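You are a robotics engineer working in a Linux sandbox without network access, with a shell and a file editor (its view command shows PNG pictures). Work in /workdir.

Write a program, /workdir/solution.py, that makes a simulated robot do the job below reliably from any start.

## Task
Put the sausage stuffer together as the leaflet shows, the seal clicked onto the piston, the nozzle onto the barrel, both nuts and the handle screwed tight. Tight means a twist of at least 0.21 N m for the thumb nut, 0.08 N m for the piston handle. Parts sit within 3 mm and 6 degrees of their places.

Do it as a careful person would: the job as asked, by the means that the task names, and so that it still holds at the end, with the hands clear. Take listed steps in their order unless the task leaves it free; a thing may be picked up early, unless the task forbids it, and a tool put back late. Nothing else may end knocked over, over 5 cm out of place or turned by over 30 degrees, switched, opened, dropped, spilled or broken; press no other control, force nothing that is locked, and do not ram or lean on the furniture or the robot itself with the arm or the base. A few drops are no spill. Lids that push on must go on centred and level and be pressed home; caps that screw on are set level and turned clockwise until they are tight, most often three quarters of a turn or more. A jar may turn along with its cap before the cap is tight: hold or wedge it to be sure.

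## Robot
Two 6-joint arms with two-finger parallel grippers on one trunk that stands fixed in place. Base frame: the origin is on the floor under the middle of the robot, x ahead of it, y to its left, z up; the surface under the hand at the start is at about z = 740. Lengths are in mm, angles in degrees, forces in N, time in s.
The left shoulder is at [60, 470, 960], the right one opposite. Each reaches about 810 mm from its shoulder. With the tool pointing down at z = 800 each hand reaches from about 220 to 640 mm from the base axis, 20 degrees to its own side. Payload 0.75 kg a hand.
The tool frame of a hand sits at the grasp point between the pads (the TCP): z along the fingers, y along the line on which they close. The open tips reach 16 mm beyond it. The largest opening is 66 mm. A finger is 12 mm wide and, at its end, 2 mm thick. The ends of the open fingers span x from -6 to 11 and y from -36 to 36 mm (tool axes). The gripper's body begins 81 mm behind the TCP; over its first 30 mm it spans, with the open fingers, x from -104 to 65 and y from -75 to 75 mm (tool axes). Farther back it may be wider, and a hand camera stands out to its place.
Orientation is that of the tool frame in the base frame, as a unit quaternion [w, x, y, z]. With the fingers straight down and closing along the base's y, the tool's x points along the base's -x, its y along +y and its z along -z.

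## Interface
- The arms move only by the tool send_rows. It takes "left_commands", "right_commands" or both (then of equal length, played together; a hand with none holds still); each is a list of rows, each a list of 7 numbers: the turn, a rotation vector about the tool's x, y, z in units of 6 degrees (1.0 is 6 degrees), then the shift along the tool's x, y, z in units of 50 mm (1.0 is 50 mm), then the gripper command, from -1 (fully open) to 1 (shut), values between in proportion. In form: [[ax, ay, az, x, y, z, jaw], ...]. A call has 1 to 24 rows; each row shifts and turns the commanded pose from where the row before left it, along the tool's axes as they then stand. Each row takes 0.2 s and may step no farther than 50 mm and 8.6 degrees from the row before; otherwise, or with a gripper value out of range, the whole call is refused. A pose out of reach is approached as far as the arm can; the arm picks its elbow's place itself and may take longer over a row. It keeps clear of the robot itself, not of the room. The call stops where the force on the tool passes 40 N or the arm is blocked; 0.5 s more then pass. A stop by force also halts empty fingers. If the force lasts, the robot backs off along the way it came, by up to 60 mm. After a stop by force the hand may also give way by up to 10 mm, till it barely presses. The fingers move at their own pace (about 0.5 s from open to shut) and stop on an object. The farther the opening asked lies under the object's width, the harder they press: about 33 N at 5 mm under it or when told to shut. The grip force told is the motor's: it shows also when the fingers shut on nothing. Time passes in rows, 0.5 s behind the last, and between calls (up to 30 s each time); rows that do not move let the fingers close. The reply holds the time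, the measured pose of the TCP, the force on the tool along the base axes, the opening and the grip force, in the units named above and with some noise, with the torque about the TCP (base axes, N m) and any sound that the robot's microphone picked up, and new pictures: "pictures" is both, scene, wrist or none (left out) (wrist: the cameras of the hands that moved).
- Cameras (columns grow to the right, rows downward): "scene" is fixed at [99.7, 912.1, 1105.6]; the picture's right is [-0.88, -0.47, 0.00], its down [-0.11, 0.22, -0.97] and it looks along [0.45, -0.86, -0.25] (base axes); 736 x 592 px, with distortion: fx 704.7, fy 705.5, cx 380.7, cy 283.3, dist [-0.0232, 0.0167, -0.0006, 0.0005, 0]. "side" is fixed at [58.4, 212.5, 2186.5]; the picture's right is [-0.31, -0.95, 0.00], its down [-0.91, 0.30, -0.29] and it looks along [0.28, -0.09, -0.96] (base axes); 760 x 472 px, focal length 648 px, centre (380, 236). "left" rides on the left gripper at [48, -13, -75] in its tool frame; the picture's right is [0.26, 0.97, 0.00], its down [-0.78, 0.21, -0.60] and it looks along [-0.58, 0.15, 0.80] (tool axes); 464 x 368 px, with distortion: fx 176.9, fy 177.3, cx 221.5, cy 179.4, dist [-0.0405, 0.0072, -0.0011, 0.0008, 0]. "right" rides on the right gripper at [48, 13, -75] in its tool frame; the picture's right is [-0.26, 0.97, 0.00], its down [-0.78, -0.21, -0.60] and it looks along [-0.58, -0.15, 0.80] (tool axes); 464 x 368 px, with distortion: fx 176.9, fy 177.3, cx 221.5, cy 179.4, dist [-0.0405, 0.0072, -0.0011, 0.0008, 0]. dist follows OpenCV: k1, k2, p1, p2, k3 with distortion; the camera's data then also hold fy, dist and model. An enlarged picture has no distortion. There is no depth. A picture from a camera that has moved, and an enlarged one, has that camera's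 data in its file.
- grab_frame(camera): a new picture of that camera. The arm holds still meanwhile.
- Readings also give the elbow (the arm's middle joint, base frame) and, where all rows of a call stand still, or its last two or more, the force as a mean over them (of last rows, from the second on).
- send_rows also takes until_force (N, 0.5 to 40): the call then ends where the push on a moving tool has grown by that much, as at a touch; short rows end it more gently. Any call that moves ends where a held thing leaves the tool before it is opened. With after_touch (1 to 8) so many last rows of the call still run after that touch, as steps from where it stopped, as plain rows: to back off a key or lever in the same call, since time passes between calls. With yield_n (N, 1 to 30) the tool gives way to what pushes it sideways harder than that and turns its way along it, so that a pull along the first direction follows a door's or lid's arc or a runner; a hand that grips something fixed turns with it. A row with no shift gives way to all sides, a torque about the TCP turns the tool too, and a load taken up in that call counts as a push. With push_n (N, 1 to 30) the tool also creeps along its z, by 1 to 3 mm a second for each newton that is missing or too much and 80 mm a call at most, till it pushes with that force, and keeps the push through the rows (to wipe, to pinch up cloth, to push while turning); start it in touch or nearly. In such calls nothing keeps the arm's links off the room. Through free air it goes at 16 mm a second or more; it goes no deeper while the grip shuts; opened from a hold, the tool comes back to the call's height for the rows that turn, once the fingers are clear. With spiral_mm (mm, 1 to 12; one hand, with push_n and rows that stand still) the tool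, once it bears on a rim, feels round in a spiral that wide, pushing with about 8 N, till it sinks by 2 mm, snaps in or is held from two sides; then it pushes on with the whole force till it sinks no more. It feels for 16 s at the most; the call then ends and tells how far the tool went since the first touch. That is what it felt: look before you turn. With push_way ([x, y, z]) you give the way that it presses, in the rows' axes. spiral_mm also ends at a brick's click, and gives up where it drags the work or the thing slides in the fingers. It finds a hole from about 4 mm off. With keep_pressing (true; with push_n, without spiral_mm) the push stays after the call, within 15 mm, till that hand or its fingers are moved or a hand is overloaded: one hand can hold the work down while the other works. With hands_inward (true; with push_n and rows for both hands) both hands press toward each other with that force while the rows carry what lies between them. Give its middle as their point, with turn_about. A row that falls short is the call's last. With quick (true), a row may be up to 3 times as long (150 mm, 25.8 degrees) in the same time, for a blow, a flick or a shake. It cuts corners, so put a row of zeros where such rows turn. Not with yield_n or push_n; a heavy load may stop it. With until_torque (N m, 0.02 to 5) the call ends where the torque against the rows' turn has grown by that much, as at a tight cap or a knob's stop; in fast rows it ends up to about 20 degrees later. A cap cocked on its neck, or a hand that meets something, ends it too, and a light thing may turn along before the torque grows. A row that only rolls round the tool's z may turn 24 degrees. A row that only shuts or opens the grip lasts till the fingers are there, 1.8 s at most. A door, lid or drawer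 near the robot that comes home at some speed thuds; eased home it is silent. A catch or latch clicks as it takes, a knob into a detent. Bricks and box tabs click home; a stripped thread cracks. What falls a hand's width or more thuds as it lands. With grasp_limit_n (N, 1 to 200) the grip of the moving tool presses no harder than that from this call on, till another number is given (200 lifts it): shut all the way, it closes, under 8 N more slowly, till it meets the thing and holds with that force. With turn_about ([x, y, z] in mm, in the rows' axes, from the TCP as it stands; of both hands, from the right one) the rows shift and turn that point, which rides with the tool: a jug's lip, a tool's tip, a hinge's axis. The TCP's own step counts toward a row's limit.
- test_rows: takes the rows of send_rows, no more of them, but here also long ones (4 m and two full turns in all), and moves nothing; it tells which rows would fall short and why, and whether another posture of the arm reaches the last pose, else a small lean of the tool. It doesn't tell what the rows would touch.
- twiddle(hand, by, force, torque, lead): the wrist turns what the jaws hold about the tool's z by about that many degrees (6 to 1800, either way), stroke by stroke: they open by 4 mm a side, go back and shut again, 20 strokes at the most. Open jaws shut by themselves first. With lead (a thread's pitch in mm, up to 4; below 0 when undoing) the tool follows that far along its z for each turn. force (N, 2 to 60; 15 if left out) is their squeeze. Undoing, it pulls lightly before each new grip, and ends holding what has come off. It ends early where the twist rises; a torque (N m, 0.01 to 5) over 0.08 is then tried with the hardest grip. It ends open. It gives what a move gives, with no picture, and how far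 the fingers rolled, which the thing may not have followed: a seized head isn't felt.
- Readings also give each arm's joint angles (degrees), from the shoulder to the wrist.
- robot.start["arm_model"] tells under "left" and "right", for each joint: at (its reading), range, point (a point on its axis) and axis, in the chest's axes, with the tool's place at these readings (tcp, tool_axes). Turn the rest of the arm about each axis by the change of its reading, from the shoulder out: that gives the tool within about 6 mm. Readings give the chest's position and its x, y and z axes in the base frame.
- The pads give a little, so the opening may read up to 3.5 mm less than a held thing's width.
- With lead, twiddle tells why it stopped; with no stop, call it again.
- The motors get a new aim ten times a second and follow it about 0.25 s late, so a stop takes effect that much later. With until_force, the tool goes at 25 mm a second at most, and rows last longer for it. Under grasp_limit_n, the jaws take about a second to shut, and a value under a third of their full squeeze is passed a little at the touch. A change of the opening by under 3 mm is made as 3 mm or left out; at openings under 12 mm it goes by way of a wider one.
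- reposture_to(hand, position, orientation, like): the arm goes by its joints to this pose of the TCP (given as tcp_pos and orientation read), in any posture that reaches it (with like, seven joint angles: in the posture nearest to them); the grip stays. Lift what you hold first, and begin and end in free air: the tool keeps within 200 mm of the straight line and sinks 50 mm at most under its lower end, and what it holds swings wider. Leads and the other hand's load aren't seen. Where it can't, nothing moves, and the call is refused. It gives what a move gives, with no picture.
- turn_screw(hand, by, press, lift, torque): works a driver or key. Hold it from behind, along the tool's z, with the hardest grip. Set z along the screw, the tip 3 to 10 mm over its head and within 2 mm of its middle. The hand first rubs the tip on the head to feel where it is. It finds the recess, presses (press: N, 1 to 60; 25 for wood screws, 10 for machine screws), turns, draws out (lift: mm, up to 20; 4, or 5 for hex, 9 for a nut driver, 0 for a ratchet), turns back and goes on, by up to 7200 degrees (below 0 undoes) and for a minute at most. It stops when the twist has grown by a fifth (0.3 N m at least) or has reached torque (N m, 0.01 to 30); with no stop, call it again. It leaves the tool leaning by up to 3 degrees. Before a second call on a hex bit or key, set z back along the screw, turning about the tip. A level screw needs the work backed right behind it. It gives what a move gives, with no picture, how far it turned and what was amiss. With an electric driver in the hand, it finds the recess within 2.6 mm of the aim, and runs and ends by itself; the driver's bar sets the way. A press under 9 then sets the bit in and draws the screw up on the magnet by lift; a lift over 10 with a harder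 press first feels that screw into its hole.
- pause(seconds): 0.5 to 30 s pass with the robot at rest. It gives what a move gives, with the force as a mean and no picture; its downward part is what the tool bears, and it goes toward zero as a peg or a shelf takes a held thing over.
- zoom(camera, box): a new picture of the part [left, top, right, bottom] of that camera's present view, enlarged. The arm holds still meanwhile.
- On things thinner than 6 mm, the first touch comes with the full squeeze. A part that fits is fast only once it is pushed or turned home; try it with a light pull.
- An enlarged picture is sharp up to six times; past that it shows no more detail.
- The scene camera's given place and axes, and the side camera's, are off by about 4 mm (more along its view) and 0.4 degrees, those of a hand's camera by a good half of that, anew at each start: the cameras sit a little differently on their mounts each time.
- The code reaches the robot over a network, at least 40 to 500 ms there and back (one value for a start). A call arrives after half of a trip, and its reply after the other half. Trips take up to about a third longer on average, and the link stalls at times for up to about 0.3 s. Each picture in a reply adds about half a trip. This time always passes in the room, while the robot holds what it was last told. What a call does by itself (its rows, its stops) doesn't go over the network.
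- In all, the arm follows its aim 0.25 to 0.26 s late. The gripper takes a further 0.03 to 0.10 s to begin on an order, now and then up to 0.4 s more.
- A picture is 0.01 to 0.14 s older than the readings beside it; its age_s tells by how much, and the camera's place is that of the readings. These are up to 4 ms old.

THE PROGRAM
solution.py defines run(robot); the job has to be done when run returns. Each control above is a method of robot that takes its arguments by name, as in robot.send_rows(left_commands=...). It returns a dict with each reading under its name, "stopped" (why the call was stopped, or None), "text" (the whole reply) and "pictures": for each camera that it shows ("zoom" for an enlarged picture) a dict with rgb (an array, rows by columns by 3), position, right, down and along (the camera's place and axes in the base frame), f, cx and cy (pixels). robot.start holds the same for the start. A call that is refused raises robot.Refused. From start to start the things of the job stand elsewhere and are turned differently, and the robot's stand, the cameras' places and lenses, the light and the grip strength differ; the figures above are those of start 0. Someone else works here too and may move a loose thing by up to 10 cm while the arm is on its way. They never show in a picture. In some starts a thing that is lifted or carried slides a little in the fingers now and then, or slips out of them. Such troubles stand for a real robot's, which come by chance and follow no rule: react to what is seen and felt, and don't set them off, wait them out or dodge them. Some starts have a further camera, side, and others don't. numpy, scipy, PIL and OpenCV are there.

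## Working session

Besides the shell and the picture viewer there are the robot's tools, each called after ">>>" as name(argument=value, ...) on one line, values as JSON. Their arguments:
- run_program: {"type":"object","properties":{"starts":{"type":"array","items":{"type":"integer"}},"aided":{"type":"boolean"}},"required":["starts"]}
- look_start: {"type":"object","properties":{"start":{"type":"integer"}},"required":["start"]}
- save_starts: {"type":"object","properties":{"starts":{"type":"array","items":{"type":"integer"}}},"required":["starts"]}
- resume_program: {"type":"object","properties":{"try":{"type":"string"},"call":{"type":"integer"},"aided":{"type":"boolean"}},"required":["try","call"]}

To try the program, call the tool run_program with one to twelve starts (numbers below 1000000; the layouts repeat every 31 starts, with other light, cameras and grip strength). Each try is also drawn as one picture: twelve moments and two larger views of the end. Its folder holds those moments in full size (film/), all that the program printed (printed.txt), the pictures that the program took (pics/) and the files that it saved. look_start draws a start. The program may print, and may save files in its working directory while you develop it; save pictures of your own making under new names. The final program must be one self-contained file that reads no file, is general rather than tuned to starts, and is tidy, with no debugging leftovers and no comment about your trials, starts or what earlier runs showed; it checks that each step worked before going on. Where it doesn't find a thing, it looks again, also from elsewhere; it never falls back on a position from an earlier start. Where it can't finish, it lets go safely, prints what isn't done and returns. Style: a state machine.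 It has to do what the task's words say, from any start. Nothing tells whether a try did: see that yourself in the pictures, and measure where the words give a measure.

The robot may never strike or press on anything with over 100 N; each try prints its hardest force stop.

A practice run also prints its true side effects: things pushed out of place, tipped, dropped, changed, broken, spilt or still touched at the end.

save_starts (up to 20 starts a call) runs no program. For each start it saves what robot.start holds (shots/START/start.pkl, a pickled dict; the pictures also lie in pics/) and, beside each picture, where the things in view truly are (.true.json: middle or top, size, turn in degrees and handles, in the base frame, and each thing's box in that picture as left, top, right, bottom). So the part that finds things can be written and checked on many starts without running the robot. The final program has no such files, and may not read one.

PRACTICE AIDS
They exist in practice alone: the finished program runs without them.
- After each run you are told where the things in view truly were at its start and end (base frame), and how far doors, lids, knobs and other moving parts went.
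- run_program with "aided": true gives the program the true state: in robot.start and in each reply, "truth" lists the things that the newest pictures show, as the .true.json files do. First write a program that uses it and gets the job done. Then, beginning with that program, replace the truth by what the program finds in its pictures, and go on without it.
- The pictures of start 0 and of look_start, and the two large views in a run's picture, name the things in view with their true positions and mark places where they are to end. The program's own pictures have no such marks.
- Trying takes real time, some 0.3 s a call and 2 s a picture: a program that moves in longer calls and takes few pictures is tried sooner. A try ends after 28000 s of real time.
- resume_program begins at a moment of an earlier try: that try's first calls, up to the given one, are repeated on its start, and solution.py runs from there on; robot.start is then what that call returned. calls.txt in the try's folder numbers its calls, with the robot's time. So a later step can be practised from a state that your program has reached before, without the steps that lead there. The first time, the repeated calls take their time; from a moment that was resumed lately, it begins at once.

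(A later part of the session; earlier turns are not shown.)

```bash
cd /workdir; ls; wc -l src/*.py; cat src/rig.py
```

```text
all.txt
both.sh
build.py
calfit.pkl
dev_solution.py
e1.py
e2.py
e3.py
e4.py
e5.py
e6.py
e7.py
ed.py
final.py
final_052.py
k1.py
lay.py
layouts.pkl
log.txt
m.sh
mont.py
o2.py
offline.py
ov
pics
rep.sh
rs.sh
runs
shots
solution.py
src
src_033
src_035
src_038
src_039
src_040
src_041
src_042
src_044
src_051
src_066
src_old
start0
t1.py
t10.py
t11.py
t12.py
t13.py
t14.py
t15.py
t16.py
t17.py
t18.py
t19.py
t2.py
t20.py
t21.py
t22.py
t23.py
t24.py
t25.py
t26.py
t27.py
t28.py
t3.py
t30.py
t31.py
t32.py
t33.py
t34.py
t35.py
t36.py
t37.py
t4.py
t40.py
t41.py
t42.py
t43.py
t44.py
t45.py
t5.py
t50.py
t51.py
t52.py
t53.py
t54.py
t6.py
t7.py
t8.py
t9.py
unused.py
v
zp.py
   236 src/arm.py
    66 src/dev.py
   163 src/drag.py
   197 src/find.py
   237 src/fitting.py
   179 src/hands.py
   174 src/harness.py
   439 src/job.py
   204 src/kin.py
   116 src/parts.py
    49 src/parts0.py
   311 src/plan.py
   198 src/rig.py
   178 src/room.py
   101 src/route.py
   238 src/see.py
   123 src/see0.py
   103 src/shapes.py
   222 src/world.py
  3534 total
from arm import *

# ----------------------------------------------------------------- looking

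CLOSE_SLANTS = ((12, 35), (30, 15), (55, 0), (75, -15))
# How a part may have moved unseen, a little and at the most: on the table, and between the pads.
NUDGED, SHOVED = (3, 3, 0.2, 0.2, 0.2, 2), (8, 8, 0.3, 0.3, 0.3, 8)
CREPT, SLID = (0.8, 0.2, 0.8, 0.7, 2, 0.7), (5, 0.5, 5, 3, 12, 3)
# For parts that may have turned about their axis unseen: the score under which that is tried, and the turns.
SPINS = {"piston": (0.72, (15, 30, 45)), "nut": (0.55, (20, 40)), "handle": (0.55, range(15, 180, 15))}
# For parts that look much the same from all sides: the radius within which nothing tells which way they face.
PLAIN = {"base": 0, "barrel": 44}


def lens_pixels(lens, points):
    """Where points before a camera appear in its own picture; not a number outside its view."""
    xy = points[:, :2] / np.maximum(points[:, 2:], 1e-3)
    square = (xy ** 2).sum(1, keepdims=True)
    k1, k2 = lens.get("dist", (0, 0))[:2]
    uv = [lens["cx"], lens["cy"]] + lens["f"] * xy * (1 + k1 * square + k2 * square ** 2)
    inside = (points[:, 2] > 10) & (square[:, 0] < 3.5) & (uv >= 0).all(1) & (uv <= lens["size"]).all(1)
    return np.where(inside[:, None], uv, np.nan)


def ball(middle, radius):
    return middle + radius * unit(np.indices((3, 3, 3)).reshape(3, -1).T - 0.999)


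class Rig:
    """The robot with its two arms, its cameras and the world model."""

    def __init__(self, robot):
        self.robot, self.world, self.reply = robot, World(), robot.start
        self.arms = {hand: Arm(self, hand) for hand in SIDE}
        self.lenses, self.snaps = {}, 0
        for name, data in robot.start["pictures"].items():
            self.lenses[name] = {**data, "rgb": None, "size": np.array(data["rgb"].shape[1::-1])}
            if name not in SIDE:
                self.world.put(name + " camera", camera_frame(data), (4, 4, 8, 0.4, 0.4, 0.4))

    def call(self, control, **arguments):
        self.reply = getattr(self.robot, control)(**arguments)
        for arm in self.arms.values():
            arm.note(self.reply)
        self.snaps += any("heard" in line and "snap" in line for line in self.reply["text"].splitlines())
        return self.reply

    def park(self, hand):
        if not self.arms[hand].is_parked:
            self.go(hand, HOME[hand])

    def go(self, hand, goal, opening=None):
        """Travel to a pose, with the other arm out of the way if need be."""
        try:
            self.arms[hand].travel(goal, opening)
        except NoWay:
            if not self.arms[OTHER[hand]].make_way():
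                raise
            self.arms[hand].travel(goal, opening)

    def points(self, name):
        if name in SIDE:
            tips = FINGER_POINTS[FINGER_POINTS[:, 2] > -36] + [0, self.world.openings[name] / 2, 0]
            return apply(self.world.pose(name), np.r_[tips, tips * [1, -1, 1]])
        return apply(self.world.pose(name), PART_POINTS[kind_of(name)])

    def frame_box(self, camera, points, margin=8.0):
        """The part of a camera's view that shows the points, or None if it shows none."""
        lens = self.lenses[camera]
        uv = lens_pixels(lens, apply(inv(self.world.pose(camera + " camera")), points))
        if np.isnan(uv).all():
            return None
        low, high, size = np.nanmin(uv, 0) - margin, np.nanmax(uv, 0) + margin, lens["size"]
        half = size / 2 * np.clip(((high - low) / size).max(), 1 / 6, 1)
        middle = np.clip((low + high) / 2, half, size - half)
        return [int(round(x)) for x in (*(middle - half), *(middle + half))]

    def zoom(self, camera, box=None):
        box = box or [0, 0, *map(int, self.lenses[camera]["size"])]
        picture = Picture(self.robot.zoom(camera=camera, box=box)["pictures"]["zoom"])
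        if camera in SIDE:
            self.arms[camera].note_picture(picture)
        return picture

    def read(self, picture, camera, names, slack=None):
        """Fit things to a picture, and take in those that agree with it. The first may have moved by `slack`,
        and any that fits poorly may have been turned or nudged."""
        world, eye, seen = self.world, camera + " camera", {}

        def refit(worlds, least):
            better, other = max(((other.fit(picture, eye, name), other) for other in worlds),
                                key=lambda pair: pair[0].score * pair[0].convincing)
            if not better.convincing or better.score < least:
                return fit
            world.P, world.locals = other.P, other.locals
            return better

        for name in names:
            fit, (poor, spins) = world.fit(picture, eye, name), SPINS.get(kind_of(name), (-1, ()))
            if slack and name == names[0]:
                fit = refit([world.loosened(name, slack)], (fit.score + 0.08) * fit.convincing)
            if fit.count and fit.score < poor and (name == "piston" or world.footing(name) == "base"):
                fit = refit([world.spun(name, angle) for angle in spins], max(fit.score + 0.15, 0.6))
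            if fit.count and name == "barrel" and not is_mounted(world, name):
                angle = facing(picture, world.meshes(name), fit.pose, world.screens(eye, name), PLAIN[name])
                if angle is not None and abs(wrap(angle)) > 5:
                    fit = refit([world.loosened(name, slack or EXACT).spun(name, angle)], fit.score)
            if fit.count and fit.score < 0.65 and world.footing(name):
                fit = refit([world.loosened(world.footing(name), NUDGED)], max(fit.score + 0.15, 0.68))
            if fit.convincing:
                world.accept(eye, name, fit)
                seen[name] = fit
        return seen

    def look(self, camera, names, points=None, slack=None):
        """Take an enlarged picture of things (or of given points on them) and correct the model by it."""
        points = np.concatenate([self.points(name) for name in names]) if points is None else points
        world = self.world.loosened(names[0], slack) if slack else self.world
        T, covariance, _ = world.expect(names[0], camera + " camera")
        middle = apply(inv(world.pose(names[0])), points.mean(0))
        A = carry(frame(middle))[:3]
        blur = math.sqrt(np.trace(A @ covariance @ A.T)) / max(np.linalg.norm(apply(T, middle)), 50)
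        box = self.frame_box(camera, points, 6 + (1.2 if slack else 2) * blur * self.lenses[camera]["f"])
        return {} if box is None else self.read(self.zoom(camera, box), camera, names, slack)

    def visible(self, camera, points, through=None):
        """Which of the points a camera has in view, if it could see `through` one part."""
        X = apply(inv(self.world.pose(camera + " camera")), points)
        shown = ~np.isnan(lens_pixels(self.lenses[camera], X)[:, 0])
        for mesh, T in self.world.screens(camera + " camera", through):
            shown[shown] = ~mesh.hides(inv(T)[:3, 3], apply(inv(T), X[shown]))
        return shown

    def foresee(self, camera, names, points, watch, unseen):
        """The variance of `watch` (rows over the state) that a look would leave, and a cost for what stays unseen."""
        world, lens, P, cost = self.world, self.lenses[camera], self.world.P, 3.0 * len(unseen)
        box = self.frame_box(camera, points)
        if box is not None:
            scale = lens["size"][0] / (box[2] - box[0])
            view = Lens(lens["f"] * scale, (np.array([lens["cx"], lens["cy"]]) - box[:2]) * scale, lens["size"])
            for name in names:
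                T, J = world.relative(name, camera + " camera")
                outline = Outline(view, world.meshes(name), T, world.screens(camera + " camera", name), spacing=12)
                if len(outline) >= 10:
                    G = outline.project(T)[2]
                    H, noise = G.T @ G, world.expect(name, camera + " camera")[2]
                    P = P - P @ J.T @ np.linalg.inv(np.eye(6) + H @ (J @ P @ J.T + noise)) @ H @ J @ P
                    cost -= 3.0 * (name in unseen) * min(len(outline) / 30, 1)
        return cost + np.einsum("ij,jk,ik->", watch, P, watch)

    def rate_views(self, hand, poses, judge, most):
        """Some clear ones among poses of a hand, each with what `judge` says while the model has the hand there."""
        arm, room = self.arms[hand], Room(self.world, hand)
        kept, options = self.world.joints[hand], []
        for T in RANDOM.permutation(poses):
            q = self.world.postures(hand, T)
            if (len(options) < most and np.isfinite(strain(q))
                    and room.clearance(q, arm.opening, arm.load, T=T, enough=20) > 20):
                self.world.joints[hand] = q
                options.append((judge(), hand, T))
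        self.world.joints[hand] = kept
        return options

    def measure(self, name, other, pivot, needed, points=None, free=(), slack=None):
        """Look from the most telling sides until two things have been seen and one is known against the other
        within `needed` (at `pivot`). The hands `free` may move for it. Returns whether both were seen."""
        world, seen, tried = self.world, set(), []
        names = [n for n in (other, name) if n not in SIDE and n is not None]
        points = np.concatenate([self.points(n) for n in names]) if points is None else points
        cameras = [camera for camera in self.lenses if camera != "side"]
        for _ in range(5):
            if seen == set(names) and (world.doubt(name, other, pivot) < needed).all():
                break
            watch = carry(pivot) @ world.relative(name, other)[1] / np.array(needed)[:, None]
            unseen = set(names) - seen
            options = [(self.foresee(camera, names, points, watch, unseen), camera, None) for camera in cameras]
            if not options or min(options)[0] > 1.5:
                for hand in free:
                    for ranges in ((160, 230, 320), (420, 520)):
                        poses = [T for T in viewpoints(hand, points.mean(0), ranges, CLOSE_SLANTS)
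                                 if all(gap(T, old)[0] > 50 for old in tried)]
                        views = self.rate_views(
                            hand, poses, lambda: 1.3 * self.foresee(hand, names, points, watch, unseen), 15)
                        options += views
                        if len(views) > 2:
                            break
            if not options:
                break
            _, camera, T = min(options, key=lambda option: option[0])
            if T is not None:
                tried.append(T)
                try:
                    self.arms[camera].travel(T)
                except NoWay:
                    continue
            cameras = [c for c in cameras if c != camera]
            seen |= set(self.look(camera, names, points, None if names[0] in seen else slack))
        return seen == set(names)
```

```bash
cd /workdir; cat src/world.py
```

```text
from see import *

# ------------------------------------------------------------- world model

CAMERA_MOUNT = {"left": frame((47.7, -12.6, -75), turn((-31.16, -24.0, 72.47))),
                "right": frame((47.7, 12.6, -75), turn((-25.66, -33.4, 100.8)))}
MID_POSTURE = np.array([40.0, 20.0, 85.0, 0.0, 70.0, 0.0])
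DRIFT = np.array([0.04, 0.04, 0.06, 0.1, 0.1, 0.1])
# An arm's errors: joint offsets, their slopes, their local drift, the shoulder's pose, two link lengths.
OFFSET, SLOPE, LOCAL, ROOT, LINKS = slice(0, 6), slice(6, 12), slice(12, 18), slice(18, 24), slice(24, 26)
ARM_SIGMA = np.r_[1.2, 1, 1, 3.5, 2.5, 2.5, 0.3, 0.4, 0.4, 0.3, 0.3, 0.1, DRIFT, 4, 4, 3, 0.6, 0.6, 0.01, 1.5, 1.5]
EXACT = (0.01,) * 6


class World:
    """A Kalman filter over a tree of frames: the arms' errors, the cameras and the parts."""

    def __init__(self):
        self.P = np.diag(np.tile(ARM_SIGMA, 2) ** 2)
        self.errors = {hand: np.zeros(len(ARM_SIGMA)) for hand in SIDE}
        self.slots = {hand + " wrist": slice(k * len(ARM_SIGMA), (k + 1) * len(ARM_SIGMA))
                      for k, hand in enumerate(SIDE)}
        self.joints, self.openings = {}, {}
        self.parents, self.locals, self.parts = {}, {}, []
        self.dead_ends, self.screwing = [], None
        for hand in SIDE:
            self.put(hand, np.eye(4), (0.4, 0.4, 0.7, 0.1, 0.1, 0.1), hand + " wrist")
            self.put(hand + " camera", CAMERA_MOUNT[hand], (2, 2, 4, 0.25, 0.25, 0.25), hand + " wrist")

    def put(self, name, local, sigmas, parent=None):
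        """Set a frame anew, with the uncertainty `sigmas` in its own axes."""
        if name not in self.slots:
            self.slots[name] = slice(len(self.P), len(self.P) + 6)
            self.P = np.pad(self.P, (0, 6))
        self.parents[name], self.locals[name] = parent, local
        self.parts = self.parts + [part for part in self.parents if kind_of(part) in MESH
                                   and part not in self.parts and self.rides_on(part, name)]
        self.P[self.slots[name]] = self.P[:, self.slots[name]] = 0
        self.loosen(name, sigmas)

    def forget(self, name):
        """A part, and all that is on it, is no longer known to be anywhere."""
        self.attach(name, None)
        self.parts = [part for part in self.parts if not self.rides_on(part, name)]

    def imagine(self, name, local, parent=None):
        """A copy for planning, with one part elsewhere."""
        other = copy.copy(self)
        other.locals, other.parents = {**self.locals, name: local}, {**self.parents, name: parent}
        other.parts = [*self.parts, *([] if name in self.parts else [name])]
        return other

    def loosen(self, name, sigmas, pivot=np.eye(4)):
        """A frame may have moved by `sigmas`, about the frame `pivot` fixed in it."""
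        A = carry(inv(pivot))
        self.P[self.slots[name], self.slots[name]] += A @ np.diag(np.square(sigmas)) @ A.T

    def pivot(self, name):
        """The frame in a part about which it is apt to move: the hand that holds it, or its middle, set level."""
        if self.parents[name] in SIDE:
            return inv(self.locals[name])
        return frame(MESH[kind_of(name)].middle * [1, 1, tilt_of(self.pose(name)) > 30], self.pose(name)[:3, :3].T)

    def loosened(self, name, sigmas):
        """A copy in which a part may have moved by `sigmas` about its pivot."""
        other = copy.copy(self)
        other.P = self.P.copy()
        other.loosen(name, sigmas, self.pivot(name))
        return other

    def spun(self, name, angle):
        """A copy in which a part has turned about its axis, without what is on it."""
        other, slot, A = self.loosened(name, EXACT), self.slots[name], carry(rz(angle))
        other.locals = {part: rz(-angle) @ T if self.parents[part] == name else T for part, T in self.locals.items()}
        other.locals[name] = self.locals[name] @ rz(angle)
        other.P[slot] = A @ other.P[slot]
        other.P[:, slot] = other.P[:, slot] @ A.T
        other.loosen(name, (0.5, 0.5, 0.2, 0.1, 0.1, 6))
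        return other

    def attach(self, name, parent):
        """From now on the frame moves with another one (None: with the table)."""
        self.locals[name], J = self.relative(name, parent)
        self.parents[name] = parent
        F = np.eye(len(self.P))
        F[self.slots[name]] = J
        self.P = F @ self.P @ F.T

    def move_joints(self, hand, q):
        if hand in self.joints:
            keep = math.exp(-0.5 * np.linalg.norm((q - self.joints[hand]) * [1, 1, 1, 0.5, 0.5, 0.3]) / 20)
            k = self.slots[hand + " wrist"].start + np.arange(LOCAL.start, LOCAL.stop)
            self.errors[hand][LOCAL] *= keep
            self.P[k] *= keep
            self.P[:, k] *= keep
            self.P[k, k] += (1 - keep ** 2) * DRIFT ** 2
        self.joints[hand] = q

    def wrist(self, hand, q, with_jacobian=False):
        """Where the tool frame truly is when the joints read q."""
        e, spread = self.errors[hand], (q - MID_POSTURE) / 60
        tool, points, axes = chain(hand, q + e[OFFSET] + e[SLOPE] * spread + e[LOCAL])
        links, root = unit(np.diff(points[1:4], axis=0)), frame(shoulder(hand))
        T = root @ twist(e[ROOT]) @ inv(root) @ frame(e[LINKS] @ links) @ tool
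        if not with_jacobian:
            return T
        Rt = tool[:3, :3].T
        joints = np.vstack([Rt @ np.radians(cross(axes, tool[:3, 3] - points)).T, Rt @ axes.T])
        return T, np.c_[joints, joints * spread, joints, carry(inv(root) @ tool), np.r_[Rt @ links.T, np.zeros((3, 2))]]

    def tool(self, hand, q):
        return self.wrist(hand, q) @ self.locals[hand]

    def solve(self, hand, T, near):
        """The joint readings near `near` at which the fingers truly have the pose T, or None."""
        q = near
        for _ in range(3):
            q = inverse(hand, T @ inv(self.tool(hand, q)) @ forward(hand, q), q)
            if q is None:
                break
        return q

    def postures(self, hand, T):
        """About the joint readings for each of many poses of the fingers."""
        e, root = self.errors[hand], frame(shoulder(hand))
        return inverses(hand, root @ inv(twist(e[ROOT])) @ inv(root) @ T) - e[OFFSET]

    def pose(self, name):
        if name is None:
            return np.eye(4)
        if name.endswith("wrist"):
            return self.wrist(name.split()[0], self.joints[name.split()[0]])
        return self.pose(self.parents[name]) @ self.locals[name]

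    def locate(self, name):
        """A frame's pose, and its twist for a change of the state."""
        J = np.zeros((6, len(self.P)))
        if name is None:
            return np.eye(4), J
        if name.endswith("wrist"):
            T, J[:, self.slots[name]] = self.wrist(name.split()[0], self.joints[name.split()[0]], True)
            return T, J
        T, J = self.locate(self.parents[name])
        J = carry(self.locals[name]) @ J
        J[:, self.slots[name]] += np.eye(6)
        return T @ self.locals[name], J

    def relative(self, name, other):
        (T, J), (S, K) = self.locate(name), self.locate(other)
        L = inv(S) @ T
        return L, J - carry(L) @ K

    def doubt(self, name, other=None, pivot=np.eye(4)):
        """The uncertainty of one frame (at `pivot`) against another."""
        J = carry(pivot) @ self.relative(name, other)[1]
        return np.sqrt(np.diag(J @ self.P @ J.T))

    def nudge(self, dx):
        for name, slot in self.slots.items():
            if name.endswith("wrist"):
                self.errors[name.split()[0]] += dx[slot]
            else:
                self.locals[name] = self.locals[name] @ twist(dx[slot])

    def update(self, name, other, measured, information, gradient, noise):
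        """Take in a measured pose of one frame in another."""
        applied = np.zeros(len(self.P))
        for _ in range(3):
            T, J = self.relative(name, other)
            gain = self.P @ J.T @ np.linalg.inv(np.eye(6) + information @ (J @ self.P @ J.T + noise))
            dx = gain @ (information @ (untwist(inv(T) @ measured) + J @ applied) + gradient)
            self.nudge(dx - applied)
            applied = dx
        self.P = self.P - gain @ information @ J @ self.P
        self.P = (self.P + self.P.T) / 2

    def rides_on(self, name, carrier):
        return name is not None and (name == carrier or self.rides_on(self.parents.get(name), carrier))

    def footing(self, name):
        """The part at the bottom of the stack that a part is in; None if a hand holds it."""
        if name not in self.parts:
            return None
        return name if self.parents[name] is None else self.footing(self.parents[name])

    def group(self, name):
        """The parts that move with a frame, with their poses in it."""
        back = inv(self.pose(name))
        return [(part, back @ self.pose(part)) for part in self.parts if self.rides_on(part, name)]

    def meshes(self, name):
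        return fingers(self.openings[name]) if name in SIDE else [(MESH[kind_of(name)], np.eye(4))]

    def screens(self, camera, without):
        """Everything that may hide something, in the camera's frame."""
        back = inv(self.pose(camera))
        found = [(mesh, back @ self.pose(name) @ local) for name in self.parts + list(SIDE)
                 if name != without and kind_of(name) != "tray" for mesh, local in self.meshes(name)]
        for hand in SIDE:
            if not camera.startswith(hand):
                points = chain(hand, self.joints[hand])[1]
                found.append((GRIPPER_MESH[hand], back @ self.pose(hand)))
                found += [(LINK_MESH, back @ frame(a, swing(UP, b - a))) for a, b in zip(points[1:3], points[2:4])]
        return found

    def expect(self, name, camera):
        """A thing's expected pose before a camera, its uncertainty, and the part of that due to the picture."""
        T, J = self.relative(name, camera)
        ray = T[:3, :3].T @ T[:3, 3]
        noise = np.diag(np.square([0.12, 0.12, 0.12, 0.1, 0.1, 0.1]))
        noise[:3, :3] += np.outer(ray, ray) * 0.006 ** 2
        return T, J @ self.P @ J.T + noise, noise

    def fit(self, picture, camera, name):
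        T, covariance, _ = self.expect(name, camera)
        fit = Fit(picture, self.meshes(name), T, covariance, self.screens(camera, name))
        if kind_of(name) == "nut" and is_inverted(picture, fit.pose):
            fit.score = 0.0
        return fit

    def accept(self, camera, name, fit):
        self.update(name, camera, fit.pose, fit.information, fit.gradient, self.expect(name, camera)[2])
```

```bash
cd /workdir; cat src/job.py
```

```text
from fitting import *

# ------------------------------------------------------- the state machine

STATE_OF = {"barrel": "BARREL", "nozzle": "NOZZLE", "seal": "SEAL", "piston": "PISTON", "bridge": "BRIDGE",
            NUTS[0]: "NUT", NUTS[1]: "NUT", "handle": "HANDLE"}
BESIDE = {"left": ("barrel", "nozzle", NUTS[0]), "right": ("piston", "bridge", "seal", "handle", NUTS[1])}
MIDDLE = region((440, 0), (130, 230))
WHOLE_TABLE = [region((420, y), (220, 170)) for y in (0, 300, -300, 520, -520)]
MOST_TROUBLES, MOST_DRAGS = 16, 9


class OutOfReach(NoWay):
    """A part can't be brought to its seat with the base where it is."""


class Job(Hands):
    """Each state does one step, checks it, and returns the next state."""

    def __init__(self, robot):
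        super().__init__(robot)
        self.done, self.troubles, self.drags, self.surveyed = set(), Counter(), 0, False
        self.states = {"SURVEY": self.survey, "BASE": self.site_base, "BARREL": self.fit_barrel,
                       "NOZZLE": self.fit_nozzle, "SEAL": self.fit_seal, "PISTON": self.fit_piston,
                       "BRIDGE": self.fit_bridge, "NUT": self.fit_screw, "HANDLE": self.fit_screw,
                       "CHECK": self.check, "RECOVER": self.recover, "GIVE UP": self.give_up}

    def run(self, state="SURVEY"):
        while state != "END":
            print(state)
            try:
                state = self.states[state]()
            except Exception as trouble:
                print("trouble:", trouble)
                state = self.after_trouble(state, trouble)
        print("not done: " + ", ".join(self.todo) if self.todo else "the stuffer is together")

    def after_trouble(self, state, trouble):
        self.troubles[state] += 1
        if state == "GIVE UP":
            return "END"
        self.world.dead_ends += getattr(trouble, "dead_ends", ())
        if self.troubles[state] > 6 or sum(self.troubles.values()) > MOST_TROUBLES:
            return "GIVE UP"
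        return "BASE" if isinstance(trouble, OutOfReach) and state != "BASE" and self.troubles[state] % 2 else "RECOVER"

    @property
    def todo(self):
        return [name for name in LOOSE_PARTS if name not in self.done]

    def next_step(self, finished=None):
        if finished:
            self.done.add(finished)
            self.world.dead_ends = []
        return STATE_OF[self.todo[0]] if self.todo else "CHECK"

    # Finding things

    def search(self, names, areas, any_way_up=False):
        """Look in the given areas first, then all over the table."""
        for area, views in [(area, 3) for area in areas] + [(area, 2) for area in WHOLE_TABLE]:
            if self.find(names, area, views, any_way_up):
                return
            any_way_up = True
        raise Trouble("not found: " + ", ".join(name for name in names if name not in self.world.parts))

    def calibrate(self, hand):
        """Learn an arm's errors from the base and from its own fingers."""
        points, earlier = ball(self.world.pose("base")[:3, 3] + 50 * UP, 110), []
        self.look(hand, [hand])
        while len(earlier) < 4 and self.overview(points, None, earlier, [hand]) == hand:
            if self.look(hand, ["base"]):
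                return
        self.world.forget("base")
        raise Trouble(f"the {hand} camera doesn't see the base")

    def survey(self):
        world = self.world
        for hand, arm in self.arms.items():
            self.withdraw(hand, max(TABLE + 300 - arm.pose[2, 3], 1), up=True)
        for hand in sorted(SIDE, key=lambda hand: -SIDE[hand] * self.arms[hand].pose[1, 3]):
            self.park(hand)
        if "base" not in world.parts:
            self.scan("scene", ["base"], MIDDLE, cover(MIDDLE, 110), False)
            self.search(["base"], [MIDDLE])
        for hand, side in SIDE.items():
            self.calibrate(hand)
            tray = hand + " tray"
            if not self.find([tray], region(world.pose("base")[:2, 3] + (-35, 340 * side), (100, 85)), 4):
                raise Trouble(f"the {tray} is not found")
            self.find(BESIDE[hand], region(world.pose(tray)[:2, 3] - (10, 45 * side), (190, 205)))
        self.search(LOOSE_PARTS, [region(world.pose("base")[:2, 3], (200, 220))])
        self.surveyed = True
        return "BASE"

    # Placing the base

    def site_base(self):
        for hand, arm in self.arms.items():
            if arm.holding:
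                self.put_away(hand)
        _, goal, drag = Siting(self.world).plan() if self.drags < MOST_DRAGS else (None, None, None)
        if drag is None:
            return self.next_step()
        self.drags += 1
        for name in drag.blockers[:1]:
            swept = self.world
            for k, T in enumerate([*drag.move.way[::3], drag.move.way[-1], goal]):
                swept = swept.imagine(f"{k} base", T)
            spots = Planner(swept).spots(name)
            moves = Planner(self.world.imagine("base", goal)).moves(name, 3, Planner(self.world), spots)
            if not moves:
                raise NoWay(f"the {name} can't be moved out of the base's way")
            self.relay(name, moves[0])
        if not drag.blockers:
            self.drag(drag)
        return "BASE"

    # Fitting the parts

    def bring(self, name):
        """Fetch a part, by way of other places if need be, and hold it before its seat."""
        for hand, arm in self.arms.items():
            if arm.holding and (arm.holding != name or self.troubles[STATE_OF[name]] % 2 == 0):
                self.put_away(hand)
        for _ in range(8):
            try:
                insertion = self.carry_on(name) if self.holder(name) else self.fetch(name)
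            except OutOfReach:
                raise
            except NoWay as trouble:
                print("planning again:", trouble)
                self.world.dead_ends += trouble.dead_ends
                continue
            if insertion:
                return insertion
        raise Trouble(f"the {name} could not be fetched")

    def fetch(self, name):
        """Make the first move with a part. If it sits part way in its seat, it is only taken hold of."""
        world, planner = self.world, Planner(self.world)
        moves = planner.moves(name) or planner.detour(name)
        if not moves:
            move = name == "barrel" and rank(world.pose(name)) == 1 and planner.swivel()
            if not move:
                raise OutOfReach(f"the {name} can't be brought to its place")
            return self.swivel(move)
        if len(moves) > 1:
            return self.relay(name, moves[0])
        if not is_within(world, name, JOINTS[kind_of(name)].entry):
            return self.take(name, moves[0])
        self.take(name, moves[0], 0)
        return Insertion(self, moves[0].hand, nearest_seat(world, name))

    def carry_on(self, name):
        """Carry a held part to its seat, or put it down if the hand can't take it there."""
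        world, hand, joint, planner = self.world, self.holder(name), JOINTS[kind_of(name)], Planner(self.world)
        ways = planner.ways_in(name)
        wound = -SIDE[hand] * world.postures(hand, ways[:, -1] @ inv(world.locals[name]))[:, 5]
        way = planner.onward(hand, ways, joint.mating, np.nan_to_num(wound + 160) / 25 * (kind_of(name) in SCREWS))
        if way is None:
            world.dead_ends += [(hand, T) for T in ways[:1, -1] @ inv(world.locals[name])]
        if way is None or (kind_of(name) in SCREWS and tilt_of(world.locals[name]) < 155):
            return self.put_away(hand)
        insertion = Insertion(self, hand, inv(world.pose(joint.target)) @ way[-1])
        insertion.arrive()
        return insertion

    def is_seated(self, name):
        """See whether a part sits in its place."""
        world, joint = self.world, JOINTS[kind_of(name)]
        world.loosen(name, (1.5, 1.5, 2, 1, 1, 2))
        needed = np.maximum(joint.precision, (0.7, 0.7, 0.8, 1, 1, 1))
        seen = self.measure(name, joint.target, np.eye(4), needed, free=self.free_hands())
        return seen and is_within(world, name, 2.5)

    def leave(self, insertion, distance=50.0):
        """Let go of a fitted part and check it."""
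        world, name = self.world, insertion.name
        self.let_go(insertion.hand, insertion.joint.target)
        self.withdraw(insertion.hand, distance)
        world.put(name, insertion.seat, EXACT, insertion.joint.target)
        world.loosen("base", 0.5 * np.array(NUDGED))
        if not (self.is_seated(name) or self.is_seated(name)):
            world.attach(name, None)
            raise Trouble(f"the {name} is not in its seat")
        return self.next_step(name)

    def fit_barrel(self):
        insertion = self.bring("barrel")
        insertion.enter(insertion.joint.entry)
        insertion.sink(3)
        return self.leave(insertion)

    def fit_nozzle(self):
        insertion = self.bring("nozzle")
        insertion.enter(insertion.joint.entry)
        snaps = self.snaps
        for down in (0.2, 0.5):
            for force in (5, 10, 13, 16, 19, 22, 25):
                if self.snaps == snaps and insertion.height > -4:
                    insertion.push(0, force, down * force)
            insertion.arm.push(insertion.arm.pose)
            if self.snaps > snaps:
                return self.leave(insertion)
            self.world.loosen("base", NUDGED)
            self.check_load(insertion.hand)
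            insertion.measure(0, (0.7, 0.7, 0.7, 99, 1, 1))
        insertion.arm.push(insertion.tool(insertion.joint.entry + 10))
        raise Trouble("the nozzle does not click on")

    def fit_seal(self):
        if self.holder("seal") or misfit(self.world, "seal")[1] > 25:
            insertion = self.bring("seal")
            insertion.line_up(insertion.joint.entry)
            self.lay_seal(insertion)
        elif not self.seal_is_centred():
            self.centre_seal()
        self.world.attach("seal", "piston")
        for _ in range(3):
            if self.press_seal():
                return self.next_step("seal")
        raise Trouble("the seal does not click on")

    def seal_is_centred(self):
        """Whether the seal lies squarely enough round the piston's head to be pressed home."""
        out, beside, askew = misfit(self.world, "seal")
        return out < 0 and beside < 2 and askew < 11

    def lay_seal(self, insertion):
        """Lower the seal, which is round the piston's rod, onto its head."""
        insertion.arm.glide(insertion.tool(22), 10)
        self.check_load(insertion.hand)
        insertion.line_up(3, (0.4, 0.4, 0.5, 0.7, 0.7, 99))
        insertion.push(0)
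        insertion.settle(0, 1)
        self.let_go(insertion.hand, "piston", 8)
        insertion.arm.glide(shift(z=15) @ insertion.arm.pose)
        self.withdraw(insertion.hand)

    def centre_seal(self):
        """Lift a seal that lies askew on the piston's head and lay it down again, or else nudge it."""
        piston, seat = self.world.pose("piston"), nearest_seat(self.world, "seal")
        ways = [[piston @ shift(z=height) @ seat @ rz(angle) for height in (22, 0)] for angle in (0, 20, -20)]
        move = Planner(self.world).choose("seal", ways, ASKEW_GRASPS, ["piston"], extra=np.array([0, 2, 2]))
        if move is None:
            return self.nudge_seal()
        self.take("seal", move, 25)
        self.lay_seal(Insertion(self, move.hand, inv(piston) @ move.way[-1]))

    def nudge_seal(self):
        """Push the seal towards the piston's middle with the shut fingers."""
        world = self.world
        off = (world.pose("seal") - world.pose("piston"))[:3, 3] * (1, 1, 0)
        turn = rz(bearing(off) - yaw_of(world.pose("seal")))
        move = Planner(world).take("seal", [g._replace(pose=turn @ g.pose) for g in SEAL_NUDGES])
        if move is None:
            raise NoWay("there is no room to centre the seal")
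        self.approach("seal", move)
        arm, room = self.arms[move.hand], Room(world, move.hand)
        start, others = arm.pose, set(room.names) - {"seal"}
        free = next((x for x in range(15) if room.finger_room(frame(-x * unit(off)) @ start, 0, others) < 0), 15)
        arm.push(frame(-(free + 2) * unit(off) - off) @ start, step=2)
        arm.push(start)
        self.withdraw(move.hand)

    def see_seal(self):
        """Check that the seal lies round the piston's head. Returns its height there."""
        world = self.world
        world.loosen("piston", (1.5, 1.5, 0.1, 0.1, 0.1, 2))
        world.put("seal", shift(z=FLANGE + 1.5) @ rz(yaw_of(world.locals["seal"])), (1.5, 1.5, 4, 4, 4, 1), "piston")
        near = ball(apply(world.pose("piston"), (0, 0, HUB_TOP)), 50)
        seen = self.measure("seal", "piston", np.eye(4), (0.4, 0.4, 0.3, 0.7, 0.7, 99), near, self.free_hands())
        if not (seen and self.seal_is_centred()):
            world.forget("seal")
            raise Trouble("the seal is not on the piston")
        return world.locals["seal"][2, 3]

    def press_seal(self):
        """Press the seal down with both fingertips. Returns whether it clicked home."""
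        world, snaps = self.world, self.snaps
        self.see_seal()
        move = Planner(world).take("seal", [g._replace(cost=RANDOM.uniform(0, 1)) for g in SEAL_PRESSES])
        if move is None:
            raise NoWay("there is no room to press the seal")
        arm = self.arms[move.hand]

        def tool(height):
            seal = shift(z=FLANGE + height - PRESS_GAP) @ rz(yaw_of(world.locals["seal"]))
            return world.pose("piston") @ seal @ move.grasp.pose

        self.park(OTHER[move.hand])
        self.go(move.hand, tool(22) @ shift(z=-BACK_OFF), move.grasp.opening)
        self.look(move.hand, ["piston", "seal"], ball(apply(world.pose("piston"), (0, 0, 40)), 60))
        arm.glide(tool(20))
        self.look(move.hand, ["piston", "seal"], ball(apply(world.pose("piston"), (0, 0, HUB_TOP)), 45))
        arm.settle(tool(14), 1, loose=UP)
        arm.push(tool(6))
        arm.settle(tool(5), 0.8, loose=UP, tries=3)
        for force in (0, 6, 12, 17, 22, 26):
            if self.snaps == snaps:
                arm.push(tool(0), -force * UP)
        arm.push(tool(22))
        self.withdraw(move.hand)
        return self.see_seal() < FLANGE + (1.5 if self.snaps > snaps else 0.4)

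    def fit_piston(self):
        insertion = self.bring("piston")
        insertion.enter(insertion.joint.entry)
        insertion.sink(5)
        return self.leave(insertion)

    def fit_bridge(self):
        insertion = self.bring("bridge")
        seat = insertion.seat
        rod = apply(self.world.relative("piston", "base")[0], (0, 0, ROD_TOP))
        insertion.seat = shift(rod[0], rod[1]) @ seat
        insertion.line_up(insertion.joint.entry)
        insertion.enter(rod[2] - POST_SHOULDER)
        insertion.seat = seat
        insertion.enter(STUD_TOP - POST_SHOULDER, (0.35, 0.35, 1, 0.5, 0.5, 0.25))
        insertion.sink(3)
        return self.leave(insertion, 70)

    def fit_screw(self):
        world, name = self.world, self.todo[0]
        screw = SCREWS[kind_of(name)]
        if not self.holder(name) and is_within(world, name, JOINTS[kind_of(name)].entry + 2):
            world.attach(name, JOINTS[kind_of(name)].target)
            move = Planner(world).take(name, GRASPS[kind_of(name)], back_off=HOVER)
            if move is None:
                raise OutOfReach(f"the {name} can't be reached on its stud")
            self.park(OTHER[move.hand])
            self.go(move.hand, world.pose(name) @ move.grasp.pose @ shift(z=-26), screw.opening)
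            screwing = Screwing(self, move.hand, name)
        else:
            insertion = self.bring(name)
            insertion.start_thread()
            self.let_go(insertion.hand, insertion.joint.target)
            insertion.arm.jaws(screw.opening)
            screwing = Screwing(self, insertion.hand, name)
            screwing.advance(0)
        world.screwing = screwing.hand
        screwing.run_down()
        screwing.tighten()
        world.screwing = None
        if not is_within(world, name, 2.5):
            raise Trouble(f"the {name} is tight, but not in its place")
        return self.next_step(name)

    def check(self):
        """Look the finished stuffer over, and take the hands away."""
        for name in ("nozzle", "bridge", *NUTS, "handle"):
            if not (self.is_seated(name) or self.is_seated(name)):
                self.done.discard(name)
                raise Trouble(f"the {name} is not in its place any more")
        for hand in SIDE:
            self.park(hand)
        return "END"

    # Troubles

    def clear_hands(self):
        """Open the empty hands, and take both away from the work."""
        for arm in self.arms.values():
            arm.push(arm.pose)
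            if not arm.holding and arm.width < 1:
                arm.jaws(arm.opening + 10)
        self.world.screwing = None
        for hand, arm in self.arms.items():
            if Room(self.world, hand).clearance(arm.q, arm.opening, arm.load) < 15:
                self.withdraw(hand, up=bool(arm.holding))
        for hand in sorted(SIDE, key=lambda hand: -SIDE[hand] * self.arms[hand].pose[1, 3]):
            self.park(hand)
            if self.arms[hand].is_free:
                self.arms[hand].jaws(WIDEST)

    def review(self, name):
        """Look whether a part is where the model has it, and forget it if it is not."""
        world, earlier = self.world, []
        points = ball(apply(world.pose(name), MESH[kind_of(name)].middle), MESH[kind_of(name)].radius + 20)
        for camera in [*self.free_hands(), "scene", None, None]:
            if camera is None:
                camera = self.overview(points, None, earlier)
            elif self.visible(camera, points).mean() < 0.6:
                continue
            fit = self.look(camera, [name], slack=(2, 2, 2, 2, 2, 20) if world.parents[name] else SHOVED).get(name)
            if fit and fit.score > (0.8 if name == "seal" else SURE):
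                return
        world.forget(name)

    def find_in_seat(self, name):
        """Look whether a part that was lost near its seat has come to lie in it or over it."""
        world, joint = self.world, JOINTS.get(kind_of(name))
        if joint is None or joint.target not in world.parts:
            return False
        (out, beside, _), last = misfit(world, name), world.locals[name]
        if beside < 25 and -30 < out < joint.entry + 60:
            low, high = (-9, 3) if name == "seal" else (0, np.clip(out, 4, joint.entry))
            world.put(name, frame((low + high) / 2 * joint.out) @ nearest_seat(world, name),
                      np.r_[1 + (high - low) / 3 * joint.out, 1.5, 1.5, 1.5], joint.target)
            self.review(name)
        if name not in world.parts:
            world.locals[name] = last
        return name in world.parts

    def start_afresh(self, name):
        """Give up what the model says about a part that keeps making trouble."""
        if self.holder(name):
            self.put_away(self.holder(name))
            self.clear_hands()
        self.world.forget(name)

    def recover(self):
        """Clear the hands, see where everything is, and go on with the first step that is not done."""
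        world = self.world
        self.clear_hands()
        if not self.surveyed:
            return "SURVEY"
        for name in ("base", *self.todo):
            if name in self.todo[:1] and self.troubles[STATE_OF[name]] % 3 == 2:
                self.start_afresh(name)
            elif name in world.parts and not self.holder(name):
                self.review(name)
            if name not in world.parts and world.parents[name] is None and not self.find_in_seat(name):
                self.search([name], [region(world.locals[name][:3, 3], (140, 140))], name != "base")
        return self.next_step() if self.done else "BASE"

    def give_up(self):
        self.clear_hands()
        for hand, arm in self.arms.items():
            if arm.holding:
                self.put_away(hand)
                self.park(hand)
        return "END"


def run(robot):
    Job(robot).run()
```

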